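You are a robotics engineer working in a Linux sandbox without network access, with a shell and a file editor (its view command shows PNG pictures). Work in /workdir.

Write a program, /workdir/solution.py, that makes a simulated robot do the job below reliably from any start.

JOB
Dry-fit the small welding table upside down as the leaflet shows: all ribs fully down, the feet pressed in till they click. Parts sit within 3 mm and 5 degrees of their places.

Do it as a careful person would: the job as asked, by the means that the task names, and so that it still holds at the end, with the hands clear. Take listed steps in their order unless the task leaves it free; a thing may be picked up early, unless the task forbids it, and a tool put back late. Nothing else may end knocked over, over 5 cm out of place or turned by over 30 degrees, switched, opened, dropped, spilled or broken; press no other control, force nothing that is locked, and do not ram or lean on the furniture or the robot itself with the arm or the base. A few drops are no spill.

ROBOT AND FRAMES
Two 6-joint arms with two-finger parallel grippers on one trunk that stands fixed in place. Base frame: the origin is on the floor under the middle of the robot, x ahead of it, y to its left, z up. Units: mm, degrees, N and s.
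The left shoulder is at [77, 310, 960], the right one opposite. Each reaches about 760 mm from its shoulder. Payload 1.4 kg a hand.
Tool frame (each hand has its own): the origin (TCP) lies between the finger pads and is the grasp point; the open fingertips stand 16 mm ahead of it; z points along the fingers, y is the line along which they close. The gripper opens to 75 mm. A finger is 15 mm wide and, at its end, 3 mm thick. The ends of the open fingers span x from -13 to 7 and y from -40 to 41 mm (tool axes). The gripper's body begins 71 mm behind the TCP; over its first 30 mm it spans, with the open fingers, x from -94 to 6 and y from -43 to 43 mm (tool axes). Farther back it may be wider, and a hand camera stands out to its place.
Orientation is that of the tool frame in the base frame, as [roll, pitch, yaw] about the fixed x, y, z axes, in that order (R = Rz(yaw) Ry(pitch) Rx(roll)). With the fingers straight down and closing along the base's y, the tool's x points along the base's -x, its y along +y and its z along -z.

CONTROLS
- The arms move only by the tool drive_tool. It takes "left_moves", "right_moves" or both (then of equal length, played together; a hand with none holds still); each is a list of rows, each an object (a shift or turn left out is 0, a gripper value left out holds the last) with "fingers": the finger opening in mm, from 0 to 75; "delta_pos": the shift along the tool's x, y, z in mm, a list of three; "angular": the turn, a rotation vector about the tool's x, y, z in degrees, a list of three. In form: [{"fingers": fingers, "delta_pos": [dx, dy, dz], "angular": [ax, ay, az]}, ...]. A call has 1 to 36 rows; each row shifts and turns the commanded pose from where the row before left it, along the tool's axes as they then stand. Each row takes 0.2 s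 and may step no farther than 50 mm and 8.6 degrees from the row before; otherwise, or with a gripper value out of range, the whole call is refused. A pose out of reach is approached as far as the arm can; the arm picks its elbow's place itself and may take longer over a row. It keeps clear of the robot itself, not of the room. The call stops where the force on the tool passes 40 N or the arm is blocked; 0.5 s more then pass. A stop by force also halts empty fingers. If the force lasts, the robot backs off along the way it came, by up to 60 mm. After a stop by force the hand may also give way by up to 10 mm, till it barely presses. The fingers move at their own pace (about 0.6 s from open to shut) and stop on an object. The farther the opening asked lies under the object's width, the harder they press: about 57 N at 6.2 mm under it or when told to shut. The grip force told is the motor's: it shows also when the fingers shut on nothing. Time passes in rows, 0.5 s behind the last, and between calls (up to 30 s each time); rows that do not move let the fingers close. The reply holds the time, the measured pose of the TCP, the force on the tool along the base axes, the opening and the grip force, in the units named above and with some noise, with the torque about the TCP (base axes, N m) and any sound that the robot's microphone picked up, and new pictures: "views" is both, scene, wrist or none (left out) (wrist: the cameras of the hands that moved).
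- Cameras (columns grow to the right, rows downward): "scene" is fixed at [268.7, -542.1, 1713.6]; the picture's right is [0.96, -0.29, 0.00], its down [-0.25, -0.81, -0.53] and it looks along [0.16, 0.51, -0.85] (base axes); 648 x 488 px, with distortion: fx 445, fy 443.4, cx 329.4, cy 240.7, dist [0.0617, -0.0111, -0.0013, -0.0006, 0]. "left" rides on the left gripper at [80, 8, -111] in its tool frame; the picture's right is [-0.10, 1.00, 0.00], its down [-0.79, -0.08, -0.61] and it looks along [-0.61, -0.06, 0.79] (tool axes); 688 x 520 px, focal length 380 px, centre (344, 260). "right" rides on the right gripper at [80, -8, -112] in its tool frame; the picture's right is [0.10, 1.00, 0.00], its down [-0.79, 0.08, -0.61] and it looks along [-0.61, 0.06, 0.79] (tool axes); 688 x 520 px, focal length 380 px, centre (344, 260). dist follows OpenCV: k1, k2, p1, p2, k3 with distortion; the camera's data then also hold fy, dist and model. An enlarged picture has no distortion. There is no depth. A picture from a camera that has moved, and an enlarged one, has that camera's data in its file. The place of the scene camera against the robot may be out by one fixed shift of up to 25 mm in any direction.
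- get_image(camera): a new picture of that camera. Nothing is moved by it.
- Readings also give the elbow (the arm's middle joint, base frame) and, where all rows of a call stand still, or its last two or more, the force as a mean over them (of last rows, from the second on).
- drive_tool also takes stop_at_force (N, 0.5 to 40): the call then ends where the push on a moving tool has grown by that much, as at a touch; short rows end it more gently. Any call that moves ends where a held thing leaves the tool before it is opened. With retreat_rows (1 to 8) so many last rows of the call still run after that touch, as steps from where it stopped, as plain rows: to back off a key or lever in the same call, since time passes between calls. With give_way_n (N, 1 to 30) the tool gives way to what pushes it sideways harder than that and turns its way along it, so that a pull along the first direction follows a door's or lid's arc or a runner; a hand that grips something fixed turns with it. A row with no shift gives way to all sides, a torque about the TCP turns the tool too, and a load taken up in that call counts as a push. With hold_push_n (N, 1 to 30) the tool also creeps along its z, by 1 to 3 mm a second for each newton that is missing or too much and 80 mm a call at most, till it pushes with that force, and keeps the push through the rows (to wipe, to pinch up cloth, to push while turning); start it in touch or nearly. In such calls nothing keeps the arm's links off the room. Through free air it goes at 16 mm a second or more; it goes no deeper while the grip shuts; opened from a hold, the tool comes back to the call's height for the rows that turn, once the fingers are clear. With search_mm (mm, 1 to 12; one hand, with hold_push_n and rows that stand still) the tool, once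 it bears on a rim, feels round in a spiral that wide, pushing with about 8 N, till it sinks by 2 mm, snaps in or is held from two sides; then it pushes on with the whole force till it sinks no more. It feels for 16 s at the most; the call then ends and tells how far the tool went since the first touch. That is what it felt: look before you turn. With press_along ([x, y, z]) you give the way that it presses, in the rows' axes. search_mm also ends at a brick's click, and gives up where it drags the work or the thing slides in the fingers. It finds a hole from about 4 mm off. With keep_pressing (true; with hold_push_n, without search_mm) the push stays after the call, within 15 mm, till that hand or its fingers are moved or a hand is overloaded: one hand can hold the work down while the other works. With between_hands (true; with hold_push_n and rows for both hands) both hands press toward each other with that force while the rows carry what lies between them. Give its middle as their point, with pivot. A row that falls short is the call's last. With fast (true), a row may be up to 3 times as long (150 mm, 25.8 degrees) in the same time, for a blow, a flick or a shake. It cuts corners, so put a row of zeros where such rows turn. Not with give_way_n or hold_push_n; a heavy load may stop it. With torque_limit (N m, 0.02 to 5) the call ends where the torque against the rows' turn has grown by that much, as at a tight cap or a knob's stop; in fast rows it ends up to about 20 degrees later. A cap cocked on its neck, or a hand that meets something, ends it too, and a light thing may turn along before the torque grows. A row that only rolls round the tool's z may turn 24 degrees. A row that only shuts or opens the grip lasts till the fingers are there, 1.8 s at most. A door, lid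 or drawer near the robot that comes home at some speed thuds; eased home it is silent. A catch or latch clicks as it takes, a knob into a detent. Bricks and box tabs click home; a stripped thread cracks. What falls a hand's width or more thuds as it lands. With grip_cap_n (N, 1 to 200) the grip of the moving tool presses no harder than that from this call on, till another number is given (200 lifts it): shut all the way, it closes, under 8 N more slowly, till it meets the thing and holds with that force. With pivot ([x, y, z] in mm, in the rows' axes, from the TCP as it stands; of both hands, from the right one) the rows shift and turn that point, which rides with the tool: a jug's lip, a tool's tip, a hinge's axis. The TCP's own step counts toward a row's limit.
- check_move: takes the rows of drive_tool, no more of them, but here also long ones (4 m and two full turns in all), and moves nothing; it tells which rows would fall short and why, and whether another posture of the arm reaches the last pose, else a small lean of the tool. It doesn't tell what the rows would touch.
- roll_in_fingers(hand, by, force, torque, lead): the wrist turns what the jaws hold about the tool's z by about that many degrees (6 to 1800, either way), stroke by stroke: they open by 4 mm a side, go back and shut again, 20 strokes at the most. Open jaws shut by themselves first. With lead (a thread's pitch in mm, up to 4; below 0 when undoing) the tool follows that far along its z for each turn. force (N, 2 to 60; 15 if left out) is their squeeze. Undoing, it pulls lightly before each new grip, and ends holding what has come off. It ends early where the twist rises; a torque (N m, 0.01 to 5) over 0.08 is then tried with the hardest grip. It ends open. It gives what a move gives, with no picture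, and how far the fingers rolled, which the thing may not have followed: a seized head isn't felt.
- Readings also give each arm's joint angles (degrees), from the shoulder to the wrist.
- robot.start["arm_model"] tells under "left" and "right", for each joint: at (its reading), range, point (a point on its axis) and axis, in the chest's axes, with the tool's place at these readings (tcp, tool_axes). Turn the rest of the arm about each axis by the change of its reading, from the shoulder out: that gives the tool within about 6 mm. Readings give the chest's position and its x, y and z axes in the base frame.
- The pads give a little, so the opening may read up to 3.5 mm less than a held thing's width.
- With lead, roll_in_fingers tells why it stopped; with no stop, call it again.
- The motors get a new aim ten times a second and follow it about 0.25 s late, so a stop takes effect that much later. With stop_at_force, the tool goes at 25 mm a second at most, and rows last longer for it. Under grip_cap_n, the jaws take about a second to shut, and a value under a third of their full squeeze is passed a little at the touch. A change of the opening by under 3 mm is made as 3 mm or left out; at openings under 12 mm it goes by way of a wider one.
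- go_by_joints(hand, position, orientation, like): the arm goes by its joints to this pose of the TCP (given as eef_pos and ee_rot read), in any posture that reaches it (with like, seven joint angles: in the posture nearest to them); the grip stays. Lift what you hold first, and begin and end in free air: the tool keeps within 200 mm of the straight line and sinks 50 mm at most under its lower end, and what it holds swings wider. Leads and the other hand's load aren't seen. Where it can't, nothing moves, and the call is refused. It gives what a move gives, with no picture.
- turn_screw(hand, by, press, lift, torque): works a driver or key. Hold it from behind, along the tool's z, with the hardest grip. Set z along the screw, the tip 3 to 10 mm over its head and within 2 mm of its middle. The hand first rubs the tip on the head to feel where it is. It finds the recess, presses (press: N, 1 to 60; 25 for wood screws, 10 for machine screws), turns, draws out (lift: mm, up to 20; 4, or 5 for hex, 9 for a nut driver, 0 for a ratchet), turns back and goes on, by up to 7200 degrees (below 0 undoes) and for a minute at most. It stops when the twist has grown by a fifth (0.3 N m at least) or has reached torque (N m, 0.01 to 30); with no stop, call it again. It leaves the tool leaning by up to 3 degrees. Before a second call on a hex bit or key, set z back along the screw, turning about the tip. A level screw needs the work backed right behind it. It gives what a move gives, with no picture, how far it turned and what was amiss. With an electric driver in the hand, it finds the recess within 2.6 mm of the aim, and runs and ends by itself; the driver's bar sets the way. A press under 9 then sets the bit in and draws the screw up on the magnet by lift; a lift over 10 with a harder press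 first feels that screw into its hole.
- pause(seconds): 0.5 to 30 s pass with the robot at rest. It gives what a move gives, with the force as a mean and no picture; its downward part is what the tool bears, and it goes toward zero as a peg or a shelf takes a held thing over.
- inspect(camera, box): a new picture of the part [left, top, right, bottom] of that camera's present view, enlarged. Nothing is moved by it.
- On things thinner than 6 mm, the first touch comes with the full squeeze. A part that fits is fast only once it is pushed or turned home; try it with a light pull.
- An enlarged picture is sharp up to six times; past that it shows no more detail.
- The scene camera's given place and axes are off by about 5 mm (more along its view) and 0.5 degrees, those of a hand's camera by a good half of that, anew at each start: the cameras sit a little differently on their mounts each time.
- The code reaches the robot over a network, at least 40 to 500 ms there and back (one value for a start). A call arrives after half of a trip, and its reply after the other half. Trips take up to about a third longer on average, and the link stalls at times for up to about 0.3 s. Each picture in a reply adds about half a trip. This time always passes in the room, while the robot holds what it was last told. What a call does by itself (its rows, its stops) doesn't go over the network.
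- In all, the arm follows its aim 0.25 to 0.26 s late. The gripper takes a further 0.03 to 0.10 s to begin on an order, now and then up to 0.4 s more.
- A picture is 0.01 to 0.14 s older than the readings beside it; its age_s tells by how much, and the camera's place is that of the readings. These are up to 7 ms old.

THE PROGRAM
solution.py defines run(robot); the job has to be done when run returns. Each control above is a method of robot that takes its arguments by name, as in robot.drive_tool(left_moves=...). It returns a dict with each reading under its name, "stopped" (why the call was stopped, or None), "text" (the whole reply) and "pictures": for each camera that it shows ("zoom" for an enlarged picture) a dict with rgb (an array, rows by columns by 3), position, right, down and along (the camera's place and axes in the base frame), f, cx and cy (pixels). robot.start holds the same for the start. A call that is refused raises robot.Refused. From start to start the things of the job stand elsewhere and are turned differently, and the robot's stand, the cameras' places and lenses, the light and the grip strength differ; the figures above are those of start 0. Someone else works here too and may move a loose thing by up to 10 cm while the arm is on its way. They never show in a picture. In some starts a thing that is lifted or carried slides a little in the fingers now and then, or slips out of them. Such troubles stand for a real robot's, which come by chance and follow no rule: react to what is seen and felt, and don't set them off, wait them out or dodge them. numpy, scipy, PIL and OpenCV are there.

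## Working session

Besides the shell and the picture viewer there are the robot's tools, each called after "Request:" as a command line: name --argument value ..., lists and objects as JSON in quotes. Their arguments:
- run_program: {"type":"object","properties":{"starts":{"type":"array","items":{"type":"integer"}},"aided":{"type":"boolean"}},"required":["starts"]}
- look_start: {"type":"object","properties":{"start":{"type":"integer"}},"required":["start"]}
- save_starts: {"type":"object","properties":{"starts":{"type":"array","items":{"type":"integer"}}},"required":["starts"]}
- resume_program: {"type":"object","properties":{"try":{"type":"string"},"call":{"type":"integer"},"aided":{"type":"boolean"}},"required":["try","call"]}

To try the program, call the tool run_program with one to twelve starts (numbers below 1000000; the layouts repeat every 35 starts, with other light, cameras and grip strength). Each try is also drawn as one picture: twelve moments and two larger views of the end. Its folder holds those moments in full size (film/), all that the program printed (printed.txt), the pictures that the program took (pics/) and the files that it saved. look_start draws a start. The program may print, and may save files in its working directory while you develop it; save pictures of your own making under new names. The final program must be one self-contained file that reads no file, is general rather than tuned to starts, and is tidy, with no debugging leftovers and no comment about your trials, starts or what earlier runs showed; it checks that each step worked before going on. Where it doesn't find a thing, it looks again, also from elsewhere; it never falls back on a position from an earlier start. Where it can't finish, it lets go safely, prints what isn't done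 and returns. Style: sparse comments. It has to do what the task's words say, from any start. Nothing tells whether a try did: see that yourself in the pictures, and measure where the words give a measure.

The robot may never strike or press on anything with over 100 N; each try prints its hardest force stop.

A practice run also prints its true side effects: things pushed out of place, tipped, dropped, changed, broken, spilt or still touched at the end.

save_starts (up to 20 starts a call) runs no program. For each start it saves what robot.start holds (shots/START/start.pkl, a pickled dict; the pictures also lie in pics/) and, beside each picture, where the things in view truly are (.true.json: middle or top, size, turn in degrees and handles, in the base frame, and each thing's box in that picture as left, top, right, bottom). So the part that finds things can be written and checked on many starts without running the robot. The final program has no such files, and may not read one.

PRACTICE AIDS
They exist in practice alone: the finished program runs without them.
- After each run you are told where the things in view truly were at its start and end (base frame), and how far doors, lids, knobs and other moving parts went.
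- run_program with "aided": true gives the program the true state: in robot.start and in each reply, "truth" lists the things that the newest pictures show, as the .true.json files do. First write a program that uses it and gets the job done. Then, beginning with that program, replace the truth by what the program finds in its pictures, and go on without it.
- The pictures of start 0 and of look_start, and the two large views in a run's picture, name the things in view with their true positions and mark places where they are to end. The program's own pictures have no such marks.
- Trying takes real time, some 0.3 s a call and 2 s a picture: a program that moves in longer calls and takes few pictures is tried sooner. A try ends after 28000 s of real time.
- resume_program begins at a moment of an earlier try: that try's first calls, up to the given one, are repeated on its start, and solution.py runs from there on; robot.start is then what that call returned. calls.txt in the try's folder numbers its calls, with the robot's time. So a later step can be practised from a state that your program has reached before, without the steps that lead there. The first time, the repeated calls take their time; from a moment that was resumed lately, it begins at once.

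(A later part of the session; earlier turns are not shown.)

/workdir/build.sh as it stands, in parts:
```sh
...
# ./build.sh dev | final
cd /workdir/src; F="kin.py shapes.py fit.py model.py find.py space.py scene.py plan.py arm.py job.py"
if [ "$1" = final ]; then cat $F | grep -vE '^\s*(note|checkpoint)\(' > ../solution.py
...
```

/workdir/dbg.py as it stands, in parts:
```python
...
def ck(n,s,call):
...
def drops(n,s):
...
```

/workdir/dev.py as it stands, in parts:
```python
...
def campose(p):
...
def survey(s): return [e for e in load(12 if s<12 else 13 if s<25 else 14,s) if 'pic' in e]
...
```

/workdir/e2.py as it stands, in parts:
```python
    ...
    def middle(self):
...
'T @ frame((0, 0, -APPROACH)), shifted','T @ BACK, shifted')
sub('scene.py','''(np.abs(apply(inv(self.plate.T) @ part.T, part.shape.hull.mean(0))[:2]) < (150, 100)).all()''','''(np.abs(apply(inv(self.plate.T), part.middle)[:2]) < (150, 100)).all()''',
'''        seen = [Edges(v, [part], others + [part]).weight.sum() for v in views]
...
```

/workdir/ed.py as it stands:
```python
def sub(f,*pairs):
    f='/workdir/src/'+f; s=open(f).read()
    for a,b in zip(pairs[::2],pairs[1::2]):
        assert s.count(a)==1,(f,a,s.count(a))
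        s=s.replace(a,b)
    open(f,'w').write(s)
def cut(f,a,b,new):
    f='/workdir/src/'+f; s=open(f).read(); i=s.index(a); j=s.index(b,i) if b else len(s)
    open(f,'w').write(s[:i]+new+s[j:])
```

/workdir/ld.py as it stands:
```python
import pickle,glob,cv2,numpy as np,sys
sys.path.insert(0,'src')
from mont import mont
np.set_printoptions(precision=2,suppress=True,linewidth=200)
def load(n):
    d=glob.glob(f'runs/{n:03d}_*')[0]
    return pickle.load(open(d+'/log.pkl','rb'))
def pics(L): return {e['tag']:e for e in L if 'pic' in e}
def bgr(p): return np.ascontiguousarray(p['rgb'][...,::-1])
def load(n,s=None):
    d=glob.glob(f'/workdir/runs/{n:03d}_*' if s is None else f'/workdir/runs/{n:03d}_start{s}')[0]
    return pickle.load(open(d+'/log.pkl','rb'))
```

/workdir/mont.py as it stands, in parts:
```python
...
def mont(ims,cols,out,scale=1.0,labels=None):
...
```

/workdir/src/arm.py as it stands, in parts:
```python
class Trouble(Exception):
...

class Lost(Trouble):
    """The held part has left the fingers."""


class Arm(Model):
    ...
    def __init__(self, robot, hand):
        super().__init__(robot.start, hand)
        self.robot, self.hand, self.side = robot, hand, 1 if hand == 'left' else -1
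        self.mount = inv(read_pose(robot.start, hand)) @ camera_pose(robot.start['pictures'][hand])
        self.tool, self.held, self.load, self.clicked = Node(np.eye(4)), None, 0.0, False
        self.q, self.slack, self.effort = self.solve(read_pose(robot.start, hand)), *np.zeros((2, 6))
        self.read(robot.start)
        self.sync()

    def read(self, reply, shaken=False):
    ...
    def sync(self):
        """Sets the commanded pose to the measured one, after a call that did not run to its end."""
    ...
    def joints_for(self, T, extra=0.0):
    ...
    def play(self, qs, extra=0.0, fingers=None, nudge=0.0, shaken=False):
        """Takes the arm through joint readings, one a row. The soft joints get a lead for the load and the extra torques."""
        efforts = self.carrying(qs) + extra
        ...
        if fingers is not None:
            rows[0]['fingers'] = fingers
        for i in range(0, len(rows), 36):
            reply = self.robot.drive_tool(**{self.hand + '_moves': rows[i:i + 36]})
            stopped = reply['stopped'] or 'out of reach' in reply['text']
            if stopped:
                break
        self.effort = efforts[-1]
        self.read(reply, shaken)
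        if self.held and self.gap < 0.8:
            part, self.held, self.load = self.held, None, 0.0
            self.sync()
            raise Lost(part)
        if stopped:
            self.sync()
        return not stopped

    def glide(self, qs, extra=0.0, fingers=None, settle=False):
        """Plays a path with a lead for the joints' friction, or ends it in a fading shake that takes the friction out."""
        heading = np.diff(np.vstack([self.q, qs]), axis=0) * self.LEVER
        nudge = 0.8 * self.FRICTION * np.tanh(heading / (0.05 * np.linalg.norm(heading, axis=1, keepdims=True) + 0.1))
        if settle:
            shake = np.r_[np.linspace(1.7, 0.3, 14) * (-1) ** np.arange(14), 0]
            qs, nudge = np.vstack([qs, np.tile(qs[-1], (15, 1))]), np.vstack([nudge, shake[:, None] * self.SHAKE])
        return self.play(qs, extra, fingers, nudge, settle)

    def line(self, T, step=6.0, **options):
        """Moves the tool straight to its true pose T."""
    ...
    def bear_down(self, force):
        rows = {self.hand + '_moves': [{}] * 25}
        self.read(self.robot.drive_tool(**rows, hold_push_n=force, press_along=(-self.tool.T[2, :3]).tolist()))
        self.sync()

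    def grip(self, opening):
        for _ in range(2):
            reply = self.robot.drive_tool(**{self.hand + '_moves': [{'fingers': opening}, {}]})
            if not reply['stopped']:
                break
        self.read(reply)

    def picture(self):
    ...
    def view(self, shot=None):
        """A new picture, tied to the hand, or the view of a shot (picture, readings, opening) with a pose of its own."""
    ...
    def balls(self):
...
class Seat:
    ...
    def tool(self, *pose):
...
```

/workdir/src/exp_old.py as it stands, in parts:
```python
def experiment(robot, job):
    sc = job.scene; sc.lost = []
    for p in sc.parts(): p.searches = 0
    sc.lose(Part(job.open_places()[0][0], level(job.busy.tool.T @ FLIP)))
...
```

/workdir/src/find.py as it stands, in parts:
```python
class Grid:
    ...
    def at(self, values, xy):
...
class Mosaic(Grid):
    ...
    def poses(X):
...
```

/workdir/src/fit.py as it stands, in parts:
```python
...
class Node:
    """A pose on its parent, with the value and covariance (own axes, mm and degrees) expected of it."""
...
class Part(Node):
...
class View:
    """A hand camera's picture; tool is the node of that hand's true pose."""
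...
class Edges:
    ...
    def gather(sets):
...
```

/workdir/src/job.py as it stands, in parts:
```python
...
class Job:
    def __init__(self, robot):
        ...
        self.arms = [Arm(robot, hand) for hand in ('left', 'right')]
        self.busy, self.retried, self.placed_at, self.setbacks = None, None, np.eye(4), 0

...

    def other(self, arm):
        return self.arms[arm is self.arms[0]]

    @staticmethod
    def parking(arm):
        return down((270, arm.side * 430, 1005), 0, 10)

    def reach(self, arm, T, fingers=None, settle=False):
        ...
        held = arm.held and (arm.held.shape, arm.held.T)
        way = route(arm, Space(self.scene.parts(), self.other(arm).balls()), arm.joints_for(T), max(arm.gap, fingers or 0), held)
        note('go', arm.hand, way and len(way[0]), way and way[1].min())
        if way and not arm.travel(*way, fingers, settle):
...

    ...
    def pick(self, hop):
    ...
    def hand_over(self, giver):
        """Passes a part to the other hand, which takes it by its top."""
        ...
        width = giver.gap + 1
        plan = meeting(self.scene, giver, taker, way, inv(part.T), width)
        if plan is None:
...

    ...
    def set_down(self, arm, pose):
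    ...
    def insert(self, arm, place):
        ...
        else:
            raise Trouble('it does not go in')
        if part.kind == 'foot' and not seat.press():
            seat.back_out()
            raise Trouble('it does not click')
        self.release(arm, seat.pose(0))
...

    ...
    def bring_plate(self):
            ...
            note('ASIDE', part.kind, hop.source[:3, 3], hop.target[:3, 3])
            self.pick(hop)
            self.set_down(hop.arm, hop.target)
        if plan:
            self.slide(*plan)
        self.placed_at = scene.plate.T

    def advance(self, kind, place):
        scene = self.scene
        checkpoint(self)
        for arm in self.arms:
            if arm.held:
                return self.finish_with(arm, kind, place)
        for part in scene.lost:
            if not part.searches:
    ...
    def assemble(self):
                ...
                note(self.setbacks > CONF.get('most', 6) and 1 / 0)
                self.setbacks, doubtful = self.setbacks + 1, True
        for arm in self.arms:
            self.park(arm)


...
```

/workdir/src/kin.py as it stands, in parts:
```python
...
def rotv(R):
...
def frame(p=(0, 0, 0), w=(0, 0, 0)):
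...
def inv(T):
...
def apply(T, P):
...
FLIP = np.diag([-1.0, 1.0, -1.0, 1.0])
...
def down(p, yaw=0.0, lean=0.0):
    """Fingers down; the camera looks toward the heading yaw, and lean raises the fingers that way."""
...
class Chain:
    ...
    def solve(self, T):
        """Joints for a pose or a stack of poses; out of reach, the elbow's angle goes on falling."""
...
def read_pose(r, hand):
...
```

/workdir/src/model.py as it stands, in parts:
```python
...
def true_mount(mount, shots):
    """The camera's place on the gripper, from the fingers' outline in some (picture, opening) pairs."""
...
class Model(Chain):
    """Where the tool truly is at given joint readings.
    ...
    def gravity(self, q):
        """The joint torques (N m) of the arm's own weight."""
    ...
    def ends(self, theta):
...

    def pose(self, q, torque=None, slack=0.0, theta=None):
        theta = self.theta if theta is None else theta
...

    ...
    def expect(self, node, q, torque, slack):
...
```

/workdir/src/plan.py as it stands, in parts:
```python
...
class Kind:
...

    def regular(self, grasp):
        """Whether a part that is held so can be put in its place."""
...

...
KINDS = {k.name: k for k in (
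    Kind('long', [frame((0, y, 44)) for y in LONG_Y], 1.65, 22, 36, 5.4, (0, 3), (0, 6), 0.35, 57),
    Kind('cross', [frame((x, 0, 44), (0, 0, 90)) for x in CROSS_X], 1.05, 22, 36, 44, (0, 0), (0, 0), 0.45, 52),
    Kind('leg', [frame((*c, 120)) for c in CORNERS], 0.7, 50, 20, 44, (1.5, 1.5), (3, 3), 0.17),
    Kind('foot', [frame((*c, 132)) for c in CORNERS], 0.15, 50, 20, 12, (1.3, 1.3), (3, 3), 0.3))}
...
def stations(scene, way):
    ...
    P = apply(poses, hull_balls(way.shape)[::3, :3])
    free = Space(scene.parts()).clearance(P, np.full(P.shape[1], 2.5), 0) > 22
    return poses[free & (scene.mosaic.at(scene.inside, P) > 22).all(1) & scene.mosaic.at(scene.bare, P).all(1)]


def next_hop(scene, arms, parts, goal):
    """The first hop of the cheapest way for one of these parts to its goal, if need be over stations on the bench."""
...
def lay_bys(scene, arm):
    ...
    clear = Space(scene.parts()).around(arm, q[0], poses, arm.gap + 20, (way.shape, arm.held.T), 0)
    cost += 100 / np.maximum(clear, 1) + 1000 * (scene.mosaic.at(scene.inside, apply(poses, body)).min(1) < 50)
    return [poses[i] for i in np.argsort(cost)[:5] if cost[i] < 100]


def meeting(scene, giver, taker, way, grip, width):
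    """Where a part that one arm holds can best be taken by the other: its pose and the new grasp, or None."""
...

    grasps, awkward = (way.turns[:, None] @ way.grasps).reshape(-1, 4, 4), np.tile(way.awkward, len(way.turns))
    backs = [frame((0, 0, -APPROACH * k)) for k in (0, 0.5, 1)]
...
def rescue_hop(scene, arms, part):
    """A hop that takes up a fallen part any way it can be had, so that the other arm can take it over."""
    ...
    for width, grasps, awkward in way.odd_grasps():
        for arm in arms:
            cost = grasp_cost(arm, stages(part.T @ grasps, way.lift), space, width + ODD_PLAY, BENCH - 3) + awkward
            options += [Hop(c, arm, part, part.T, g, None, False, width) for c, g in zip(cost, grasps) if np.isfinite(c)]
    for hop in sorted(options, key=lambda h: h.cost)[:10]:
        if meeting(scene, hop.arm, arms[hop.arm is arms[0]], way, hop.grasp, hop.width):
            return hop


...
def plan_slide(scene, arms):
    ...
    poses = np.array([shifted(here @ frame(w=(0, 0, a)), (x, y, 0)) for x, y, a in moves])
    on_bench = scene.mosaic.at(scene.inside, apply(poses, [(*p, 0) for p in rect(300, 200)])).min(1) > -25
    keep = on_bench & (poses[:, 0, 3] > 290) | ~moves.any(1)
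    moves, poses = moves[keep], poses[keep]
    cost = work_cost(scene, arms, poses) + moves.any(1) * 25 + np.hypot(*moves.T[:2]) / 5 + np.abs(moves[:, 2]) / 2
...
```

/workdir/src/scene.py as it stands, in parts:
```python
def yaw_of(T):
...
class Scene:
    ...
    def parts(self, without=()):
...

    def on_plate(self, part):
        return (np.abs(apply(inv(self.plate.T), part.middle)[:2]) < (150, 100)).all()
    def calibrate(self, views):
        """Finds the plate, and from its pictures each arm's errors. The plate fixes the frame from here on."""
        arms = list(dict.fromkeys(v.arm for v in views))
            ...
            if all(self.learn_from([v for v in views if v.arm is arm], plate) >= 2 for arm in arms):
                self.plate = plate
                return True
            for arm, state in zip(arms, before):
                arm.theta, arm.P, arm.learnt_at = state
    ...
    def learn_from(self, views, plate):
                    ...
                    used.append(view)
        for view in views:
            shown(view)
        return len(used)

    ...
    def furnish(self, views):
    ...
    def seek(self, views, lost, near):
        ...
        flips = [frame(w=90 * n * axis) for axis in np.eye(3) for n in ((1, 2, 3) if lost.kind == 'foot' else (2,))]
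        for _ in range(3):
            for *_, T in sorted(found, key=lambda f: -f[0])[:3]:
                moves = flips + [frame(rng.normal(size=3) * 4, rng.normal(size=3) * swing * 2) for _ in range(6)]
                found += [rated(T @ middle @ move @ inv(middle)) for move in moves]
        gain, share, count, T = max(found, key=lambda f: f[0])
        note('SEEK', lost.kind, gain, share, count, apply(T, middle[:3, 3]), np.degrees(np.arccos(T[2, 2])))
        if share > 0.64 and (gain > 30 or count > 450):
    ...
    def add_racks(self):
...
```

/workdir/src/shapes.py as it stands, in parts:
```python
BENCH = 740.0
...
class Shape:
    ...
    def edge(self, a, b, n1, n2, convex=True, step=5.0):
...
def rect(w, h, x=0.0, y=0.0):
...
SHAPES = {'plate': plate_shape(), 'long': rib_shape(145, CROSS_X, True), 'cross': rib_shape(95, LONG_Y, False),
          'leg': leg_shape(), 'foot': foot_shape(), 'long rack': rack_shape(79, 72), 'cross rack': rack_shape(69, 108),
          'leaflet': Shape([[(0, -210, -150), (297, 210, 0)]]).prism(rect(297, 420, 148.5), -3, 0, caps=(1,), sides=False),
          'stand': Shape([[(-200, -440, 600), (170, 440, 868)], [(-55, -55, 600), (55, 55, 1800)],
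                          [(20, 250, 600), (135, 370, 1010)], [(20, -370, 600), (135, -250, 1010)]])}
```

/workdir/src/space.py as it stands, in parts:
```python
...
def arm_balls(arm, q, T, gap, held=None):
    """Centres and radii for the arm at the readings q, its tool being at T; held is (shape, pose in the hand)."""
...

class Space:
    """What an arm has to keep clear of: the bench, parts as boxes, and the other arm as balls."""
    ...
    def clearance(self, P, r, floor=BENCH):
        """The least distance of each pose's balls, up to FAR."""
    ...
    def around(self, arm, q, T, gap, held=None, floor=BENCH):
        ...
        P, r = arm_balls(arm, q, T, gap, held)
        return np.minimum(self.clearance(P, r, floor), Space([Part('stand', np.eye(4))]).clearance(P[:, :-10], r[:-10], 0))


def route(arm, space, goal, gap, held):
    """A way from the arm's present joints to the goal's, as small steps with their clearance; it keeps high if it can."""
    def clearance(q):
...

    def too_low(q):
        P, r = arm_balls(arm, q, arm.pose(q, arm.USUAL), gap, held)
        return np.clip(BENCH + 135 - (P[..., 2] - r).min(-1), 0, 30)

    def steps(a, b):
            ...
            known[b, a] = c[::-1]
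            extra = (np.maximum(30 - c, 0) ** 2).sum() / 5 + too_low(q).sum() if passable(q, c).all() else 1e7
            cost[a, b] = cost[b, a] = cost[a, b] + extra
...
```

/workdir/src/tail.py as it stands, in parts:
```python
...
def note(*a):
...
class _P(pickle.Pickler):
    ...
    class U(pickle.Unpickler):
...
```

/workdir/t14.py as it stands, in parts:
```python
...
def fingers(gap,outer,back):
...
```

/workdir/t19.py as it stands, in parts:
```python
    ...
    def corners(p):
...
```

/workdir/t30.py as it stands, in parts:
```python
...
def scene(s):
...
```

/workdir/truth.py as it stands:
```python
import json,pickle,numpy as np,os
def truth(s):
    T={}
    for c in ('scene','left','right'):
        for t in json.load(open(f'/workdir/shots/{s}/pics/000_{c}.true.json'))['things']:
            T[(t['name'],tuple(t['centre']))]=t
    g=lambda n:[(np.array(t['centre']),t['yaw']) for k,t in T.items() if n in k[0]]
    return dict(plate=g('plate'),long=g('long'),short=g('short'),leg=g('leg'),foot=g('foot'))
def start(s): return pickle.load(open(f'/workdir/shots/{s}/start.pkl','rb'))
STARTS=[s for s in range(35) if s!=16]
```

```bash
cd /workdir && cat > e3.py <<'E'
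from ed import *
sub('scene.py','''        """Finds the plate, and from its pictures each arm's errors. The plate fixes the frame from here on."""''',
'''        """Finds the plate, and from its pictures each arm's errors."""''',
'''                self.plate = plate
                return True
''','''                left, right = (arm.base + arm.theta[6:9] for arm in arms)
                drift = frame(w=(0, 0, np.degrees(np.arctan2(right[0] - left[0], left[1] - right[1]))))
                drift[:2, 3] = (left + right - apply(drift, arms[0].base + arms[1].base))[:2] / 2
                for arm in arms:
                    arm.rebase(inv(drift))
                self.plate = Part('plate', inv(drift) @ T)
                for arm in arms:
                    self.learn_from([v for v in views if v.arm is arm], self.plate, 0)
                return True
''')
sub('model.py','''    def pose(self, q,''','''    def rebase(self, T):
        B = T @ self.ends(self.theta)[0]
        self.theta = np.r_[self.theta[:6], apply(B, self.base) - self.base, rotv(B), self.theta[12:]]

    def pose(self, q,''')
sub('scene.py','''                for arm in arms:
                    self.learn_from([v for v in views if v.arm is arm], self.plate, 0)
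''','''                for view in views:
                    view.arm.expect(view.tool, *view.tool.reading)
''')
E
python e3.py; cat > t43.py <<'E'
from dev import *
import sys
for s in eval(sys.argv[1]):
    L=survey(s); st=start(s); V=[]; A=[]
    for h in ('left','right'):
        es=[e for e in L if e['h']==h]; m=Model(st,h); A.append(m)
        m0=inv(read_pose(st,h))@campose(st['pictures'][h])
        closed={**es[1]['pic'],'rgb':np.median([e['pic']['rgb'] for e in es[1:6]],0).astype(np.uint8)}
        m.mount=true_mount(m0,[(closed,0),(es[0]['pic'],75)])
        prev=m.solve(read_pose(st,h)); slack=np.zeros(6)
        for e in es:
            q=m.solve(read_pose(e['r'],h)); slack=np.clip(slack+(q-prev)/.3,-1,1); prev=q
            v=View(e['pic'],m.expect(Node(np.eye(4)),q,m.gravity(q),slack),m.mount,e['r'][h+'_finger_gap']); v.arm=m; V.append(v)
    sc=Scene(); ok=sc.calibrate(V); c,y=truth(s)['plate'][0]
    print(s,ok,(sc.plate.T[:2,3]-c[:2]).round(1),'%.1f'%((yaw_of(sc.plate.T)-y+90)%180-90),A[0].theta[6:9].round(1),A[1].theta[6:9].round(1),flush=True)
E
python t43.py "range(0,16,2)" & python t43.py "range(17,35,2)"; wait
```

```text
0 True [-3.2  4.3] 0.5 [ 0.  -3.5 -3. ] [ 0.   3.5 -3.5]
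17 True [-4.5  6.7] 0.4 [ 0.   1.  -2.9] [ 0.  -1.  -2.1]
2 True [-2.7 11.6] 1.4 [ 0.  -0.9 -3. ] [ 0.   0.9 -2.2]
19 True [-6.6 -3.2] -0.2 [-0.   1.6 -2.7] [ 0.  -1.6 -3.1]
4 True [-2.2 -7.8] -1.1 [-0.  -1.6 -2.3] [ 0.   1.6 -3.2]
21 True [-11.4  -2.4] -0.8 [-0.   2.8 -3.2] [ 0.  -2.8 -3. ]
23 True [ 3.5 -1.9] -0.3 [-0.   0.5 -3. ] [-0.  -0.5 -2.5]
6 True [ -6.3 -13.4] -1.6 [ 0.   2.2 -2.2] [ 0.  -2.2 -3.1]
25 True [2.2 7. ] 1.3 [-0.   0.2 -2.5] [ 0.  -0.2 -2.2]
8 True [-2.2  8.2] 0.4 [ 0.  -0.  -3.2] [ 0.   0.  -3.2]
27 True [ -6.7 -15.5] -2.3 [-0.   5.  -2.3] [ 0.  -5.  -3.1]
10 True [-19.7   2.2] 0.1 [ 0.   0.5 -3. ] [ 0.  -0.5 -2.8]
29 True [-12.   -1.4] -1.1 [ 0.  -2.8 -3.4] [ 0.   2.8 -2.7]
12 True [-2.  12.1] 1.9 [ 0.   1.  -2.2] [ 0. -1. -2.]
31 True [-5.1  8.6] 1.0 [ 0.  -0.3 -2.4] [ 0.   0.3 -2.6]
14 True [-11.2  -4.2] -1.1 [-0.  -2.1 -2.5] [ 0.   2.1 -2.5]
33 True [-11.1  -4.6] -0.4 [ 0.  -0.7 -2.3] [ 0.   0.7 -3.7]
```

```bash
cd /workdir && sed -i 's/    print(s,ok,/    G=Mosaic(V).plates()[0]; print(s,ok,(G0[:2,3]-c[:2]).round(1),/; s/    sc=Scene();/    G0=Mosaic(V).plates()[0]; sc=Scene();/; s/G=Mosaic(V).plates()\[0\]; //' t43.py; (python t43.py "range(1,16,2)" & python t43.py "range(18,35,2)"; wait)
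```

```text
1 True [-9. 10.] [-0.8 -4.3] -0.5 [ 0.   0.1 -2.7] [ 0.  -0.1 -3. ]
18 True [  3. -18.] [-13.4  11.9] 1.1 [ 0.   1.4 -3.8] [-0.  -1.4 -3.5]
3 True [-2. -4.] [-6.   4.3] 0.9 [ 0.  -0.6 -3.5] [ 0.   0.6 -2.9]
20 True [-12.   3.] [-3.9  9.9] 0.8 [ 0.  -2.3 -3.6] [ 0.   2.3 -2.2]
5 True [-12.  -3.] [ 1.4 -3.5] -0.5 [-0.   0.2 -2.3] [ 0.  -0.2 -2.9]
22 True [ 3. 14.] [ -5.6 -12.8] -2.3 [ 0.  -0.9 -2.7] [-0.   0.9 -3.2]
7 True [-3. -8.] [-4.1  2.1] 0.5 [ 0.   1.1 -3.4] [-0.  -1.1 -2.1]
24 True [-30. -10.] [ 1.5 -2.2] -0.5 [-0.   3.8 -2.4] [-0.  -3.8 -2.9]
9 True [10.  4.] [-5.4 -3.1] -0.7 [ 0.  -2.1 -3.2] [ 0.   2.1 -2.7]
26 True [ 2. -6.] [-9.   0.3] 0.4 [ 0.   2.3 -3.2] [ 0.  -2.3 -2.9]
11 True [-12.   7.] [5.8 9. ] 1.8 [ 0.   0.5 -2.8] [ 0.  -0.5 -2. ]
28 True [1. 0.] [-6.3 -3.6] -0.7 [ 0.  -2.9 -2.5] [ 0.   2.9 -2.8]
13 True [4. 9.] [-12.2   2.6] 0.0 [ 0.   1.5 -2.8] [ 0.  -1.5 -2.8]
30 True [-16.  10.] [  4.5 -12.3] -1.2 [ 0.   1.2 -2.3] [-0.  -1.2 -2.9]
15 True [2. 7.] [-2.5 -4.3] -0.5 [ 0.  -1.  -1.7] [-0.   1.  -2.1]
32 True [-11. -16.] [-1.3 10.3] 2.1 [-0.  -0.3 -3.2] [-0.   0.3 -1.4]
34 True [-10.   9.] [ -2.6 -10.8] -1.6 [ 0.   2.8 -2.2] [ 0.  -2.8 -3.3]
```

```bash
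cd /workdir && cat > e4.py <<'E'
from ed import *
sub('arm.py','''class Lost(Trouble):
    """The held part has left the fingers."""
''','''class Jammed(Trouble):
    """A part does not go home, though all is where it should be."""


class Lost(Trouble):
    """A part has left the fingers, or is not where it was."""
''',
'''        self.tool, self.held, self.load, self.clicked = Node(np.eye(4)), None, 0.0, False
''','''        self.tool, self.held, self.load, self.clicked, self.partner = Node(np.eye(4)), None, 0.0, False, None
''',
'''        for i in range(0, len(rows), 36):
            reply = self.robot.drive_tool(**{self.hand + '_moves': rows[i:i + 36]})
            stopped = reply['stopped'] or 'out of reach' in reply['text']
            if stopped:
                break
        self.effort = efforts[-1]
        self.read(reply, shaken)
        if self.held and self.gap < 0.8:
            part, self.held, self.load = self.held, None, 0.0
            self.sync()
            raise Lost(part)
        if stopped:
            self.sync()
        return not stopped
''','''        self.effort = efforts[-1]
        return all(self.drive(rows[i:i + 36], shaken) for i in range(0, len(rows), 36))

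    def drive(self, rows, shaken=False, **options):
        """Tells whether the rows ran to their end. A stop sets both arms' commanded poses back."""
        reply = self.robot.drive_tool(**{self.hand + '_moves': rows}, **options)
        self.read(reply, shaken)
        dropped = self.held if self.gap < 0.8 else None
        if dropped:
            self.held, self.load = None, 0.0
        short = reply['stopped'] or 'out of reach' in reply['text']
        if short or options:
            self.sync()
        if reply['stopped']:
            self.partner.sync()
        if dropped:
            raise Lost(dropped)
        return not short
''',
'''        for _ in range(3):
            self.line(T, settle=True)
            note('  still', apply(self.tool.T, point) - apply(T, point), (self.q - self.joints_for(T)) * 10)
            if np.linalg.norm((apply(self.tool.T, point) - apply(T, point)) * (1, 1, 0.3)) < within:
                break
''','''        for attempt in range(3):
            self.line(T, settle=True)
            off = np.linalg.norm((apply(self.tool.T, point) - apply(T, point)) * (1, 1, 0.3))
            note('  still', apply(self.tool.T, point) - apply(T, point), (self.q - self.joints_for(T)) * 10)
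            if off < within:
                break
            if off > 2.5 and attempt == 1:
                note('RESYNC')
                self.sync()
''',
'''        rows = {self.hand + '_moves': [{}] * 25}
        self.read(self.robot.drive_tool(**rows, hold_push_n=force, press_along=(-self.tool.T[2, :3]).tolist()))
        self.sync()

    def grip(self, opening):
        for _ in range(2):
            reply = self.robot.drive_tool(**{self.hand + '_moves': [{'fingers': opening}, {}]})
            if not reply['stopped']:
                break
        self.read(reply)
''','''        self.drive([{}] * 25, hold_push_n=force, press_along=(-self.tool.T[2, :3]).tolist())

    def grip(self, opening):
        for _ in range(4):
            if self.drive([{'fingers': opening}, {}]) and self.gap > opening - 4:
                break
''')
sub('job.py','''        self.busy, self.retried,''','''        self.arms[0].partner, self.arms[1].partner = self.arms[::-1]
        self.busy, self.retried,''',
'''    def other(self, arm):
        return self.arms[arm is self.arms[0]]

''','',
'''        return down((270, arm.side * 430, 1005), 0, 10)
''','''        return down((360, arm.side * 390, 1000) if arm.held else (270, arm.side * 430, 1005), 0, 10)
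''',
'''        way = route(arm, Space(self.scene.parts(), self.other(arm).balls()), arm.joints_for(T), max(arm.gap, fingers or 0), held)
''','''        space = Space(self.scene.parts(), arm.partner.balls())
        way = route(arm, space, arm.joints_for(T), max(arm.gap, fingers or 0), held, self.scene.inland)
''',
"raise Trouble('it does not go in')","raise Jammed('a part does not go in')",
"raise Trouble('it does not click')","raise Jammed('a foot does not click')",
'''                self.setbacks, doubtful = self.setbacks + 1, True
''','''                self.setbacks, doubtful = self.setbacks + 1, not isinstance(trouble, Jammed)
''',
'''        self.pick(hop)
        if hop.final:
            self.insert(hop.arm, turned)
        elif hop.target is None:
            self.hand_over(hop.arm)
        else:
            self.set_down(hop.arm, hop.target)
''','''        try:
            self.pick(hop)
            if hop.final:
                self.insert(hop.arm, turned)
            elif hop.target is None:
                self.hand_over(hop.arm)
            else:
                self.set_down(hop.arm, hop.target)
        except Trouble as trouble:
            if not isinstance(trouble, Lost):
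                KINDS[kind].avoid(hop.grasp)
            raise
''')
import re
s=open('src/job.py').read(); s=re.sub(r'self\.other\((\w+)\)',r'\1.partner',s); open('src/job.py','w').write(s)
sub('plan.py','''    def regular(''','''    def avoid(self, grasp):
        self.awkward += 3 * (np.abs(self.grasps - grasp).max((1, 2)) < 0.01)

    def regular(''',
'arms[hop.arm is arms[0]], way','way','meeting(scene, hop.arm, way','meeting(scene, hop.arm, way',
'def meeting(scene, giver, taker, way, grip, width):','def meeting(scene, giver, way, grip, width):',
'''    grasps, awkward = (way.turns[:, None]''','''    taker = giver.partner
    grasps, awkward = (way.turns[:, None]''',
'free = Space(scene.parts()).clearance(','free = Space(scene.parts() + [STAND]).clearance(',
'(scene.mosaic.at(scene.inside, P) > 22)','(scene.inland(P) > 22)',
'scene.mosaic.at(scene.inside, apply(poses, body))','scene.inland(apply(poses, body))',
'''    on_bench = scene.mosaic.at(scene.inside, apply(poses, [(*p, 0) for p in rect(300, 200)])).min(1) > -25
    keep = on_bench & (poses[:, 0, 3] > 290) | ~moves.any(1)
''','''    corners = apply(poses, [(*p, 0) for p in rect(300, 200)])
    keep = (scene.inland(corners).min(1) > -25) & (corners[..., 0].min(1) > STAND.shape.hull[1, 0] + 10) | ~moves.any(1)
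''')
sub('job.py','meeting(self.scene, giver, taker, way','meeting(self.scene, giver, way')
sub('space.py',"Space([Part('stand', np.eye(4))])","Space([STAND])",
'class Space:','STAND = Part(\'stand\', np.eye(4))\n\n\nclass Space:',
'def route(arm, space, goal, gap, held):','def route(arm, space, goal, gap, held, inland):',
'''    def too_low(q):
        P, r = arm_balls(arm, q, arm.pose(q, arm.USUAL), gap, held)
        return np.clip(BENCH + 135 - (P[..., 2] - r).min(-1), 0, 30)
''','''    def risk(q):
        T = arm.pose(q, arm.USUAL)
        P, r = arm_balls(arm, q, T, gap, held)
        return np.clip(BENCH + 135 - (P[..., 2] - r).min(-1), 0, 30) + np.clip(150 - inland(T[:, :3, 3]), 0, 150) / 2 * bool(held)
''','too_low(q).sum()','risk(q).sum()',
'''as small steps with their clearance; it keeps high if it can."""''','''as small steps with their clearance.

    It keeps high if it can, and a load away from the bench's edge.
    """''')
sub('scene.py','''    def on_plate(''','''    def inland(self, P):
        """How far inside the bench's outline these points lie."""
        return self.mosaic.at(self.inside, P)

    def on_plate(''')
sub('../src/exp_old.py','    for p in sc.parts()','    job.arms[0].partner, job.arms[1].partner = job.arms[::-1]; [a.sync() for a in job.arms]\n    for p in sc.parts()')
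E
python e4.py && ./build.sh dev && cat > t44.py <<'E'
from dbg import *
import sys,dev
D={**pickle.load(open('seekA.pkl','rb')),**pickle.load(open('seekB.pkl','rb'))}
for (n,s,i),(k,g,sh,cnt,T,loose,lost,T0) in D.items():
    if T[2,2]>.99 or (k=='leg' and T[2,2]<-.99): continue
    c=list(drops(n,s))[i][0]; job=ck(n,s,c); sc=job.scene; job.arms[0].partner,job.arms[1].partner=job.arms[::-1]
    p=Part(k,T if not(k=='leg' and T[2,2]<0) else T@frame((0,0,-120))@FLIP); sc.loose=[Part(*x) for x in loose]+[p]; t=time.time()
    goal=sc.plate.T@KINDS[k].places[1]; goal[:2,3]=(400,0)
    h=next_hop(sc,job.arms,[p],goal); r=None if h else rescue_hop(sc,job.arms,p)
    print(n,s,i,k,'%.0f %.2f'%(g,sh),p.middle.round(),'tilt %.0f'%np.degrees(np.arccos(T[2,2])),'axis az %.0f'%(np.degrees(np.arctan2(*p.T[1::-1,0 if KINDS[k].rib else 2]))),'normal %.0f'%h.cost if h else 'rescue %.0f w %.0f'%(r.cost,r.width) if r else 'NONE','%.0fs'%(time.time()-t),flush=True)
E
python t44.py
```

```text
2303 solution.py
28 3 1 cross 267 0.92 [ 462. -335.  777.] tilt 61 axis az 175 NONE 0s
28 5 2 leg 78 0.72 [613. 446. 755.] tilt 90 axis az 149 NONE 0s
28 7 4 foot 79 0.77 [ 378. -363.  755.] tilt 89 axis az -73 rescue 5 w 24 0s
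28 9 2 leg 236 0.83 [473. 384. 754.] tilt 90 axis az -159 rescue 5 w 30 0s
28 12 2 leg 147 0.77 [500. 394. 755.] tilt 91 axis az -13 rescue 5 w 30 0s
29 17 1 foot 96 0.76 [ 363. -449.  754.] tilt 91 axis az -152 rescue 4 w 24 0s
29 17 2 leg 187 0.74 [545. 305. 786.] tilt 55 axis az -158 normal 23 1s
29 17 3 long 224 0.71 [385. 143. 769.] tilt 91 axis az 6 rescue 8 w 44 0s
29 17 6 cross 335 0.90 [ 528. -341.  777.] tilt 59 axis az 2 NONE 0s
29 17 7 long 40 0.71 [403. 116. 749.] tilt 84 axis az 13 rescue 18 w 44 0s
29 17 8 leg 195 0.88 [467. 309. 793.] tilt 46 axis az -90 normal 6 0s
29 17 9 foot 93 0.76 [ 295. -534.  756.] tilt 78 axis az -63 rescue 4 w 30 0s
29 21 0 foot 34 0.66 [ 317. -299.  751.] tilt 178 axis az -33 rescue 4 w 30 0s
29 21 2 long 8 0.84 [416. 127. 780.] tilt 52 axis az -10 NONE 0s
29 21 3 cross -19 0.63 [ 579. -335.  784.] tilt 49 axis az 11 NONE 1s
29 21 4 foot 38 0.67 [ 464. -481.  755.] tilt 81 axis az 109 rescue 5 w 24 0s
29 21 5 cross 324 0.92 [ 553. -261.  778.] tilt 10 axis az -163 rescue 16 w 5 0s
29 25 0 foot 57 0.71 [ 226. -486.  755.] tilt 72 axis az -168 normal 7 0s
29 25 2 leg -10 0.60 [196. 277. 776.] tilt 100 axis az -89 rescue 9 w 30 0s
29 25 3 long 383 0.84 [414. 112. 747.] tilt 82 axis az 175 rescue 14 w 44 0s
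29 25 4 cross 338 0.87 [ 451. -293.  786.] tilt 28 axis az 176 NONE 1s
29 25 5 foot 55 0.70 [ 357. -444.  753.] tilt 178 axis az 11 rescue 5 w 30 0s
29 25 7 long -54 0.69 [419. 260. 782.] tilt 53 axis az -5 rescue 8 w 44 0s
29 25 8 leg 163 0.84 [232. 271. 756.] tilt 89 axis az -70 rescue 9 w 30 0s
29 25 9 foot 82 0.74 [ 405. -165.  751.] tilt 178 axis az 28 rescue 5 w 30 0s
```

```bash
cd /workdir && cat > t45.py <<'E'
from dbg import *
from mont import mont
D={**pickle.load(open('seekA.pkl','rb')),**pickle.load(open('seekB.pkl','rb'))}
ims=[];lab=[]
for key in [(28,3,1),(29,17,6),(29,21,2),(29,21,3),(29,25,4),(29,25,7)]:
    k,g,sh,cnt,T,loose,lost,T0=D[key]; n,s,i=key
    job=ck(n,s,list(drops(n,s))[i][0]); rack=[p for p in job.scene.fixed if p.kind==k+' rack'][0]; U=inv(rack.T)
    im=np.full((330,570,3),255,np.uint8); c=(U@T)[1,3]
    px=lambda P:np.c_[285+(P[:,1]-c)*4,320-P[:,2]*4].astype(np.int32)
    cv2.line(im,(0,320-104),(570,320-104),(0,160,0)); cv2.line(im,(0,320-32),(570,320-32),(0,160,0))
    for kk,X in [(k,T)]+[l for l in loose if l[0]==k]:
        h=SHAPES[k].hull[1,0]
        for x,col in ((-h,(0,0,255)),(0,(0,0,0)),(h,(255,0,0))):
            cv2.polylines(im,[px(apply(U@X,[(x,-2.5,0),(x,2.5,0),(x,2.5,-44),(x,-2.5,-44)]))],True,col)
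    ims.append(im); lab.append(f'{key} {k} dx {(U@T)[0,3]:.0f}')
    ims.append(cv2.imread(f'v/seek_{s}_{i}.jpg')[:330,60:630]); lab.append('')
mont(ims,4,'v/m.png',0.7,lab)
E
python t45.py
```

```text
(no output)
```

View /workdir/v/m.png

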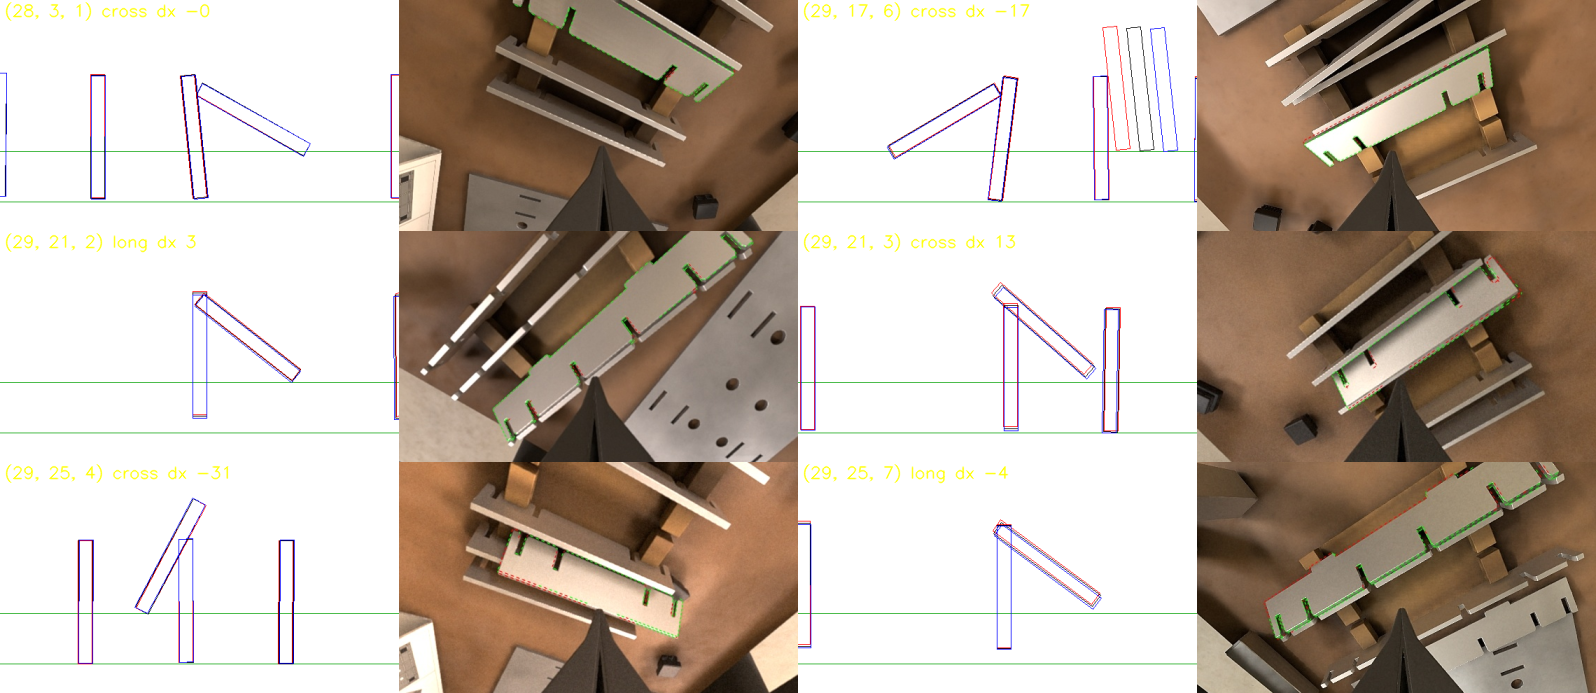

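```bash
cd /workdir && ls *.pkl | head -20; ls runs | awk -F_ '{print $1}' | uniq -c | tail -22 | tr '\n' ' '; for d in runs/02[0-7]_start*; do s=${d##*start}; echo -n "$((s%35)) "; done | tr ' ' '\n' | sort -n | uniq | tr '\n' ' '; W=150 ./L 27 41 'HOP|TROUBLE|slide' 30 | tail -12
```

```text
cal.pkl
fing.pkl
lag.pkl
meas.pkl
o1.pkl
o2.pkl
seekA.pkl
seekB.pkl
     12 012      12 013      10 014       2 015       2 016       2 017       1 018       2 019       1 020       1 021       3 022       2 023       1 024       1 025       8 026       8 027       8 028       4 029       1 030       1 031       1 032       1 033 0 1 2 3 4 5 6 7 8 9 10 11 18 25 274 784 HOP cross right True 4.78 [563.8 -217.7 790.4] [472.7 -148.3 790.0] [-1.7 -20.0]
299 852 HOP cross right True 4.68 [559.1 -182.1 790.9] [464.1 -113.5 790.0] [-1.7 -20.0]
324 919 HOP cross right True 6.18 [575.8 -325.5 791.9] [413.8 78.5 790.0] [-2.5 -30.0]
351 994 HOP cross right True 7.16 [579.0 -361.8 793.8] [404.4 113.2 790.0] [-2.5 -30.0]
379 1076 HOP leg left True 16.56 [502.7 382.0 860.3] [533.4 -113.7 866.0] [-4.3 -60.0]
410 1179 HOP leg left True 4.78 [337.7 347.7 858.4] [473.8 112.8 866.0] [-1.7 -20.0]
437 1256 HOP leg left True 9.05 [458.4 565.4 860.6] [403.3 -147.9 866.0] [-3.2 -40.0]
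467 1353 TROUBLE Trouble('a part or its place is out of reach') 2
515 1462 TROUBLE Trouble('a part or its place is out of reach') 2
563 1566 TROUBLE Trouble('a part or its place is out of reach') 2
611 1670 TROUBLE Trouble('a part or its place is out of reach') 2
659 1775 TROUBLE Trouble('a part or its place is out of reach') 2
```

```bash
cd /workdir && grep -l 'next_hop\|plan_slide' t*.py; ls -t t*.py | head -8; ls -d */ ; for f in $(grep -l 'plan_slide' t*.py | tail -1); do cat $f; done
```

```text
t30.py
t44.py
t45.py
t44.py
t43.py
t42.py
t41.py
t40.py
t39.py
t38.py
__pycache__/
pics/
runs/
sc/
shots/
src/
src_bak_0140/
start0/
v/
from dev import *
def scene(s):
    pT,loose,fixed,inside,bare,th=pickle.load(open(f'sc/{s}.pkl','rb')); S=Scene(); S.plate=Part('plate',pT); S.loose=[Part(*x) for x in loose]; S.fixed=[Part(*x) for x in fixed]
    S.mosaic=Grid((100, -768), (1000, 768), 4.0); S.inside,S.bare=inside,bare; st=start(s); A=[]
    for h,(t,P) in zip(('left','right'),th): m=Model(st,h); m.hand=h; m.theta,m.P=t,P; A.append(m)
    return S,A
if __name__=='__main__':
  for s in [int(a) for a in sys.argv[1:]] or STARTS:
    S,A=scene(s); t0=time.time(); plan=plan_slide(S,A); t1=time.time(); out=f'{s}: {np.round(NOTES[-1][1:])} '
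    if plan:
        B=in_the_way(S,plan[3]); out+=f"{plan[0].hand[0]} {np.round(plan[3][:2,3]-S.plate.T[:2,3])} {rotv(inv(S.plate.T)@plan[3])[2]:.0f} {[p.kind for p in B]} "; S.plate.T=plan[3]
        for p in B: p.T=shifted(p.T,(0,0,0))
    for name,slots in STEPS:
        way=KINDS[name]; out+='| '
        for i in sorted(slots,key=lambda i:-(S.plate.T@way.places[i])[0,3]):
            while True:
                hop=next_hop(S,A,[p for p in S.loose if p.kind==name],S.plate.T@way.places[i])
                if hop is None: out+='XX '; break
                out+=hop.arm.hand[0]
                if hop.final: S.loose.remove(hop.part); S.fitted.append(Part(name,way.places[i],parent=S.plate)); out+='%.0f '%hop.cost; break
                hop.part.T=hop.target
    print(out,'%.0f+%.0fs'%(t1-t0,time.time()-t1),flush=True)
```

```bash
cd /workdir && cat > t46.py <<'E'
from dev import *
import sys
for s in eval(sys.argv[1]):
    if s==16: continue
    L=survey(s); st=start(s); V=[]; A=[]
    for h in ('left','right'):
        es=[e for e in L if e['h']==h]; m=Model(st,h); A.append(m)
        m0=inv(read_pose(st,h))@campose(st['pictures'][h])
        closed={**es[1]['pic'],'rgb':np.median([e['pic']['rgb'] for e in es[1:6]],0).astype(np.uint8)}
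        m.mount=true_mount(m0,[(closed,0),(es[0]['pic'],75)])
        prev=m.solve(read_pose(st,h)); slack=np.zeros(6)
        for e in es:
            q=m.solve(read_pose(e['r'],h)); slack=np.clip(slack+(q-prev)/.3,-1,1); prev=q
            v=View(e['pic'],m.expect(Node(np.eye(4)),q,m.gravity(q),slack),m.mount,e['r'][h+'_finger_gap']); v.arm=m; V.append(v)
    S=Scene(); ok=S.calibrate(V); S.furnish(V)
    for k in KINDS: S.gather(V,k)
    S.add_racks()
    pickle.dump((S.plate.T,[(p.kind,p.T) for p in S.loose],[(p.kind,p.T) for p in S.fixed],S.inside,S.bare,[(m.theta,m.P) for m in A]),open(f'sc/{s}.pkl','wb'))
    t=truth(s); c,y=t['plate'][0]; dy=(yaw_of(S.plate.T)-y+90)%180-90
    C=frame((*S.plate.T[:2,3],0),(0,0,dy))@frame((-c[0],-c[1],0))
    err=[min([np.linalg.norm((apply(C,x)-p.middle)[:2]) for p in S.loose if p.kind==k]+[99]) for k,kk in (('long','long'),('cross','short'),('leg','leg'),('foot','foot')) for x,_ in t[kk]]
    print(s,len(S.loose),'worst %.0f'%max(err),flush=True)
E
(python t46.py "range(0,18)" > a.txt & python t46.py "range(18,35)" > b.txt; wait); cat a.txt b.txt | tr '\n' ';'
```

```text
0 18 worst 3;1 18 worst 3;2 18 worst 4;3 18 worst 2;4 18 worst 4;5 18 worst 3;6 18 worst 35;7 18 worst 14;8 18 worst 4;9 18 worst 3;10 18 worst 5;11 18 worst 6;12 18 worst 5;13 18 worst 4;14 18 worst 5;15 18 worst 1;17 18 worst 2;18 18 worst 3;19 18 worst 3;20 18 worst 5;21 18 worst 5;22 18 worst 4;23 18 worst 3;24 18 worst 3;25 18 worst 2;26 18 worst 4;27 18 worst 3;28 18 worst 3;29 18 worst 4;30 18 worst 4;31 18 worst 3;32 18 worst 4;33 18 worst 6;34 18 worst 4;
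```

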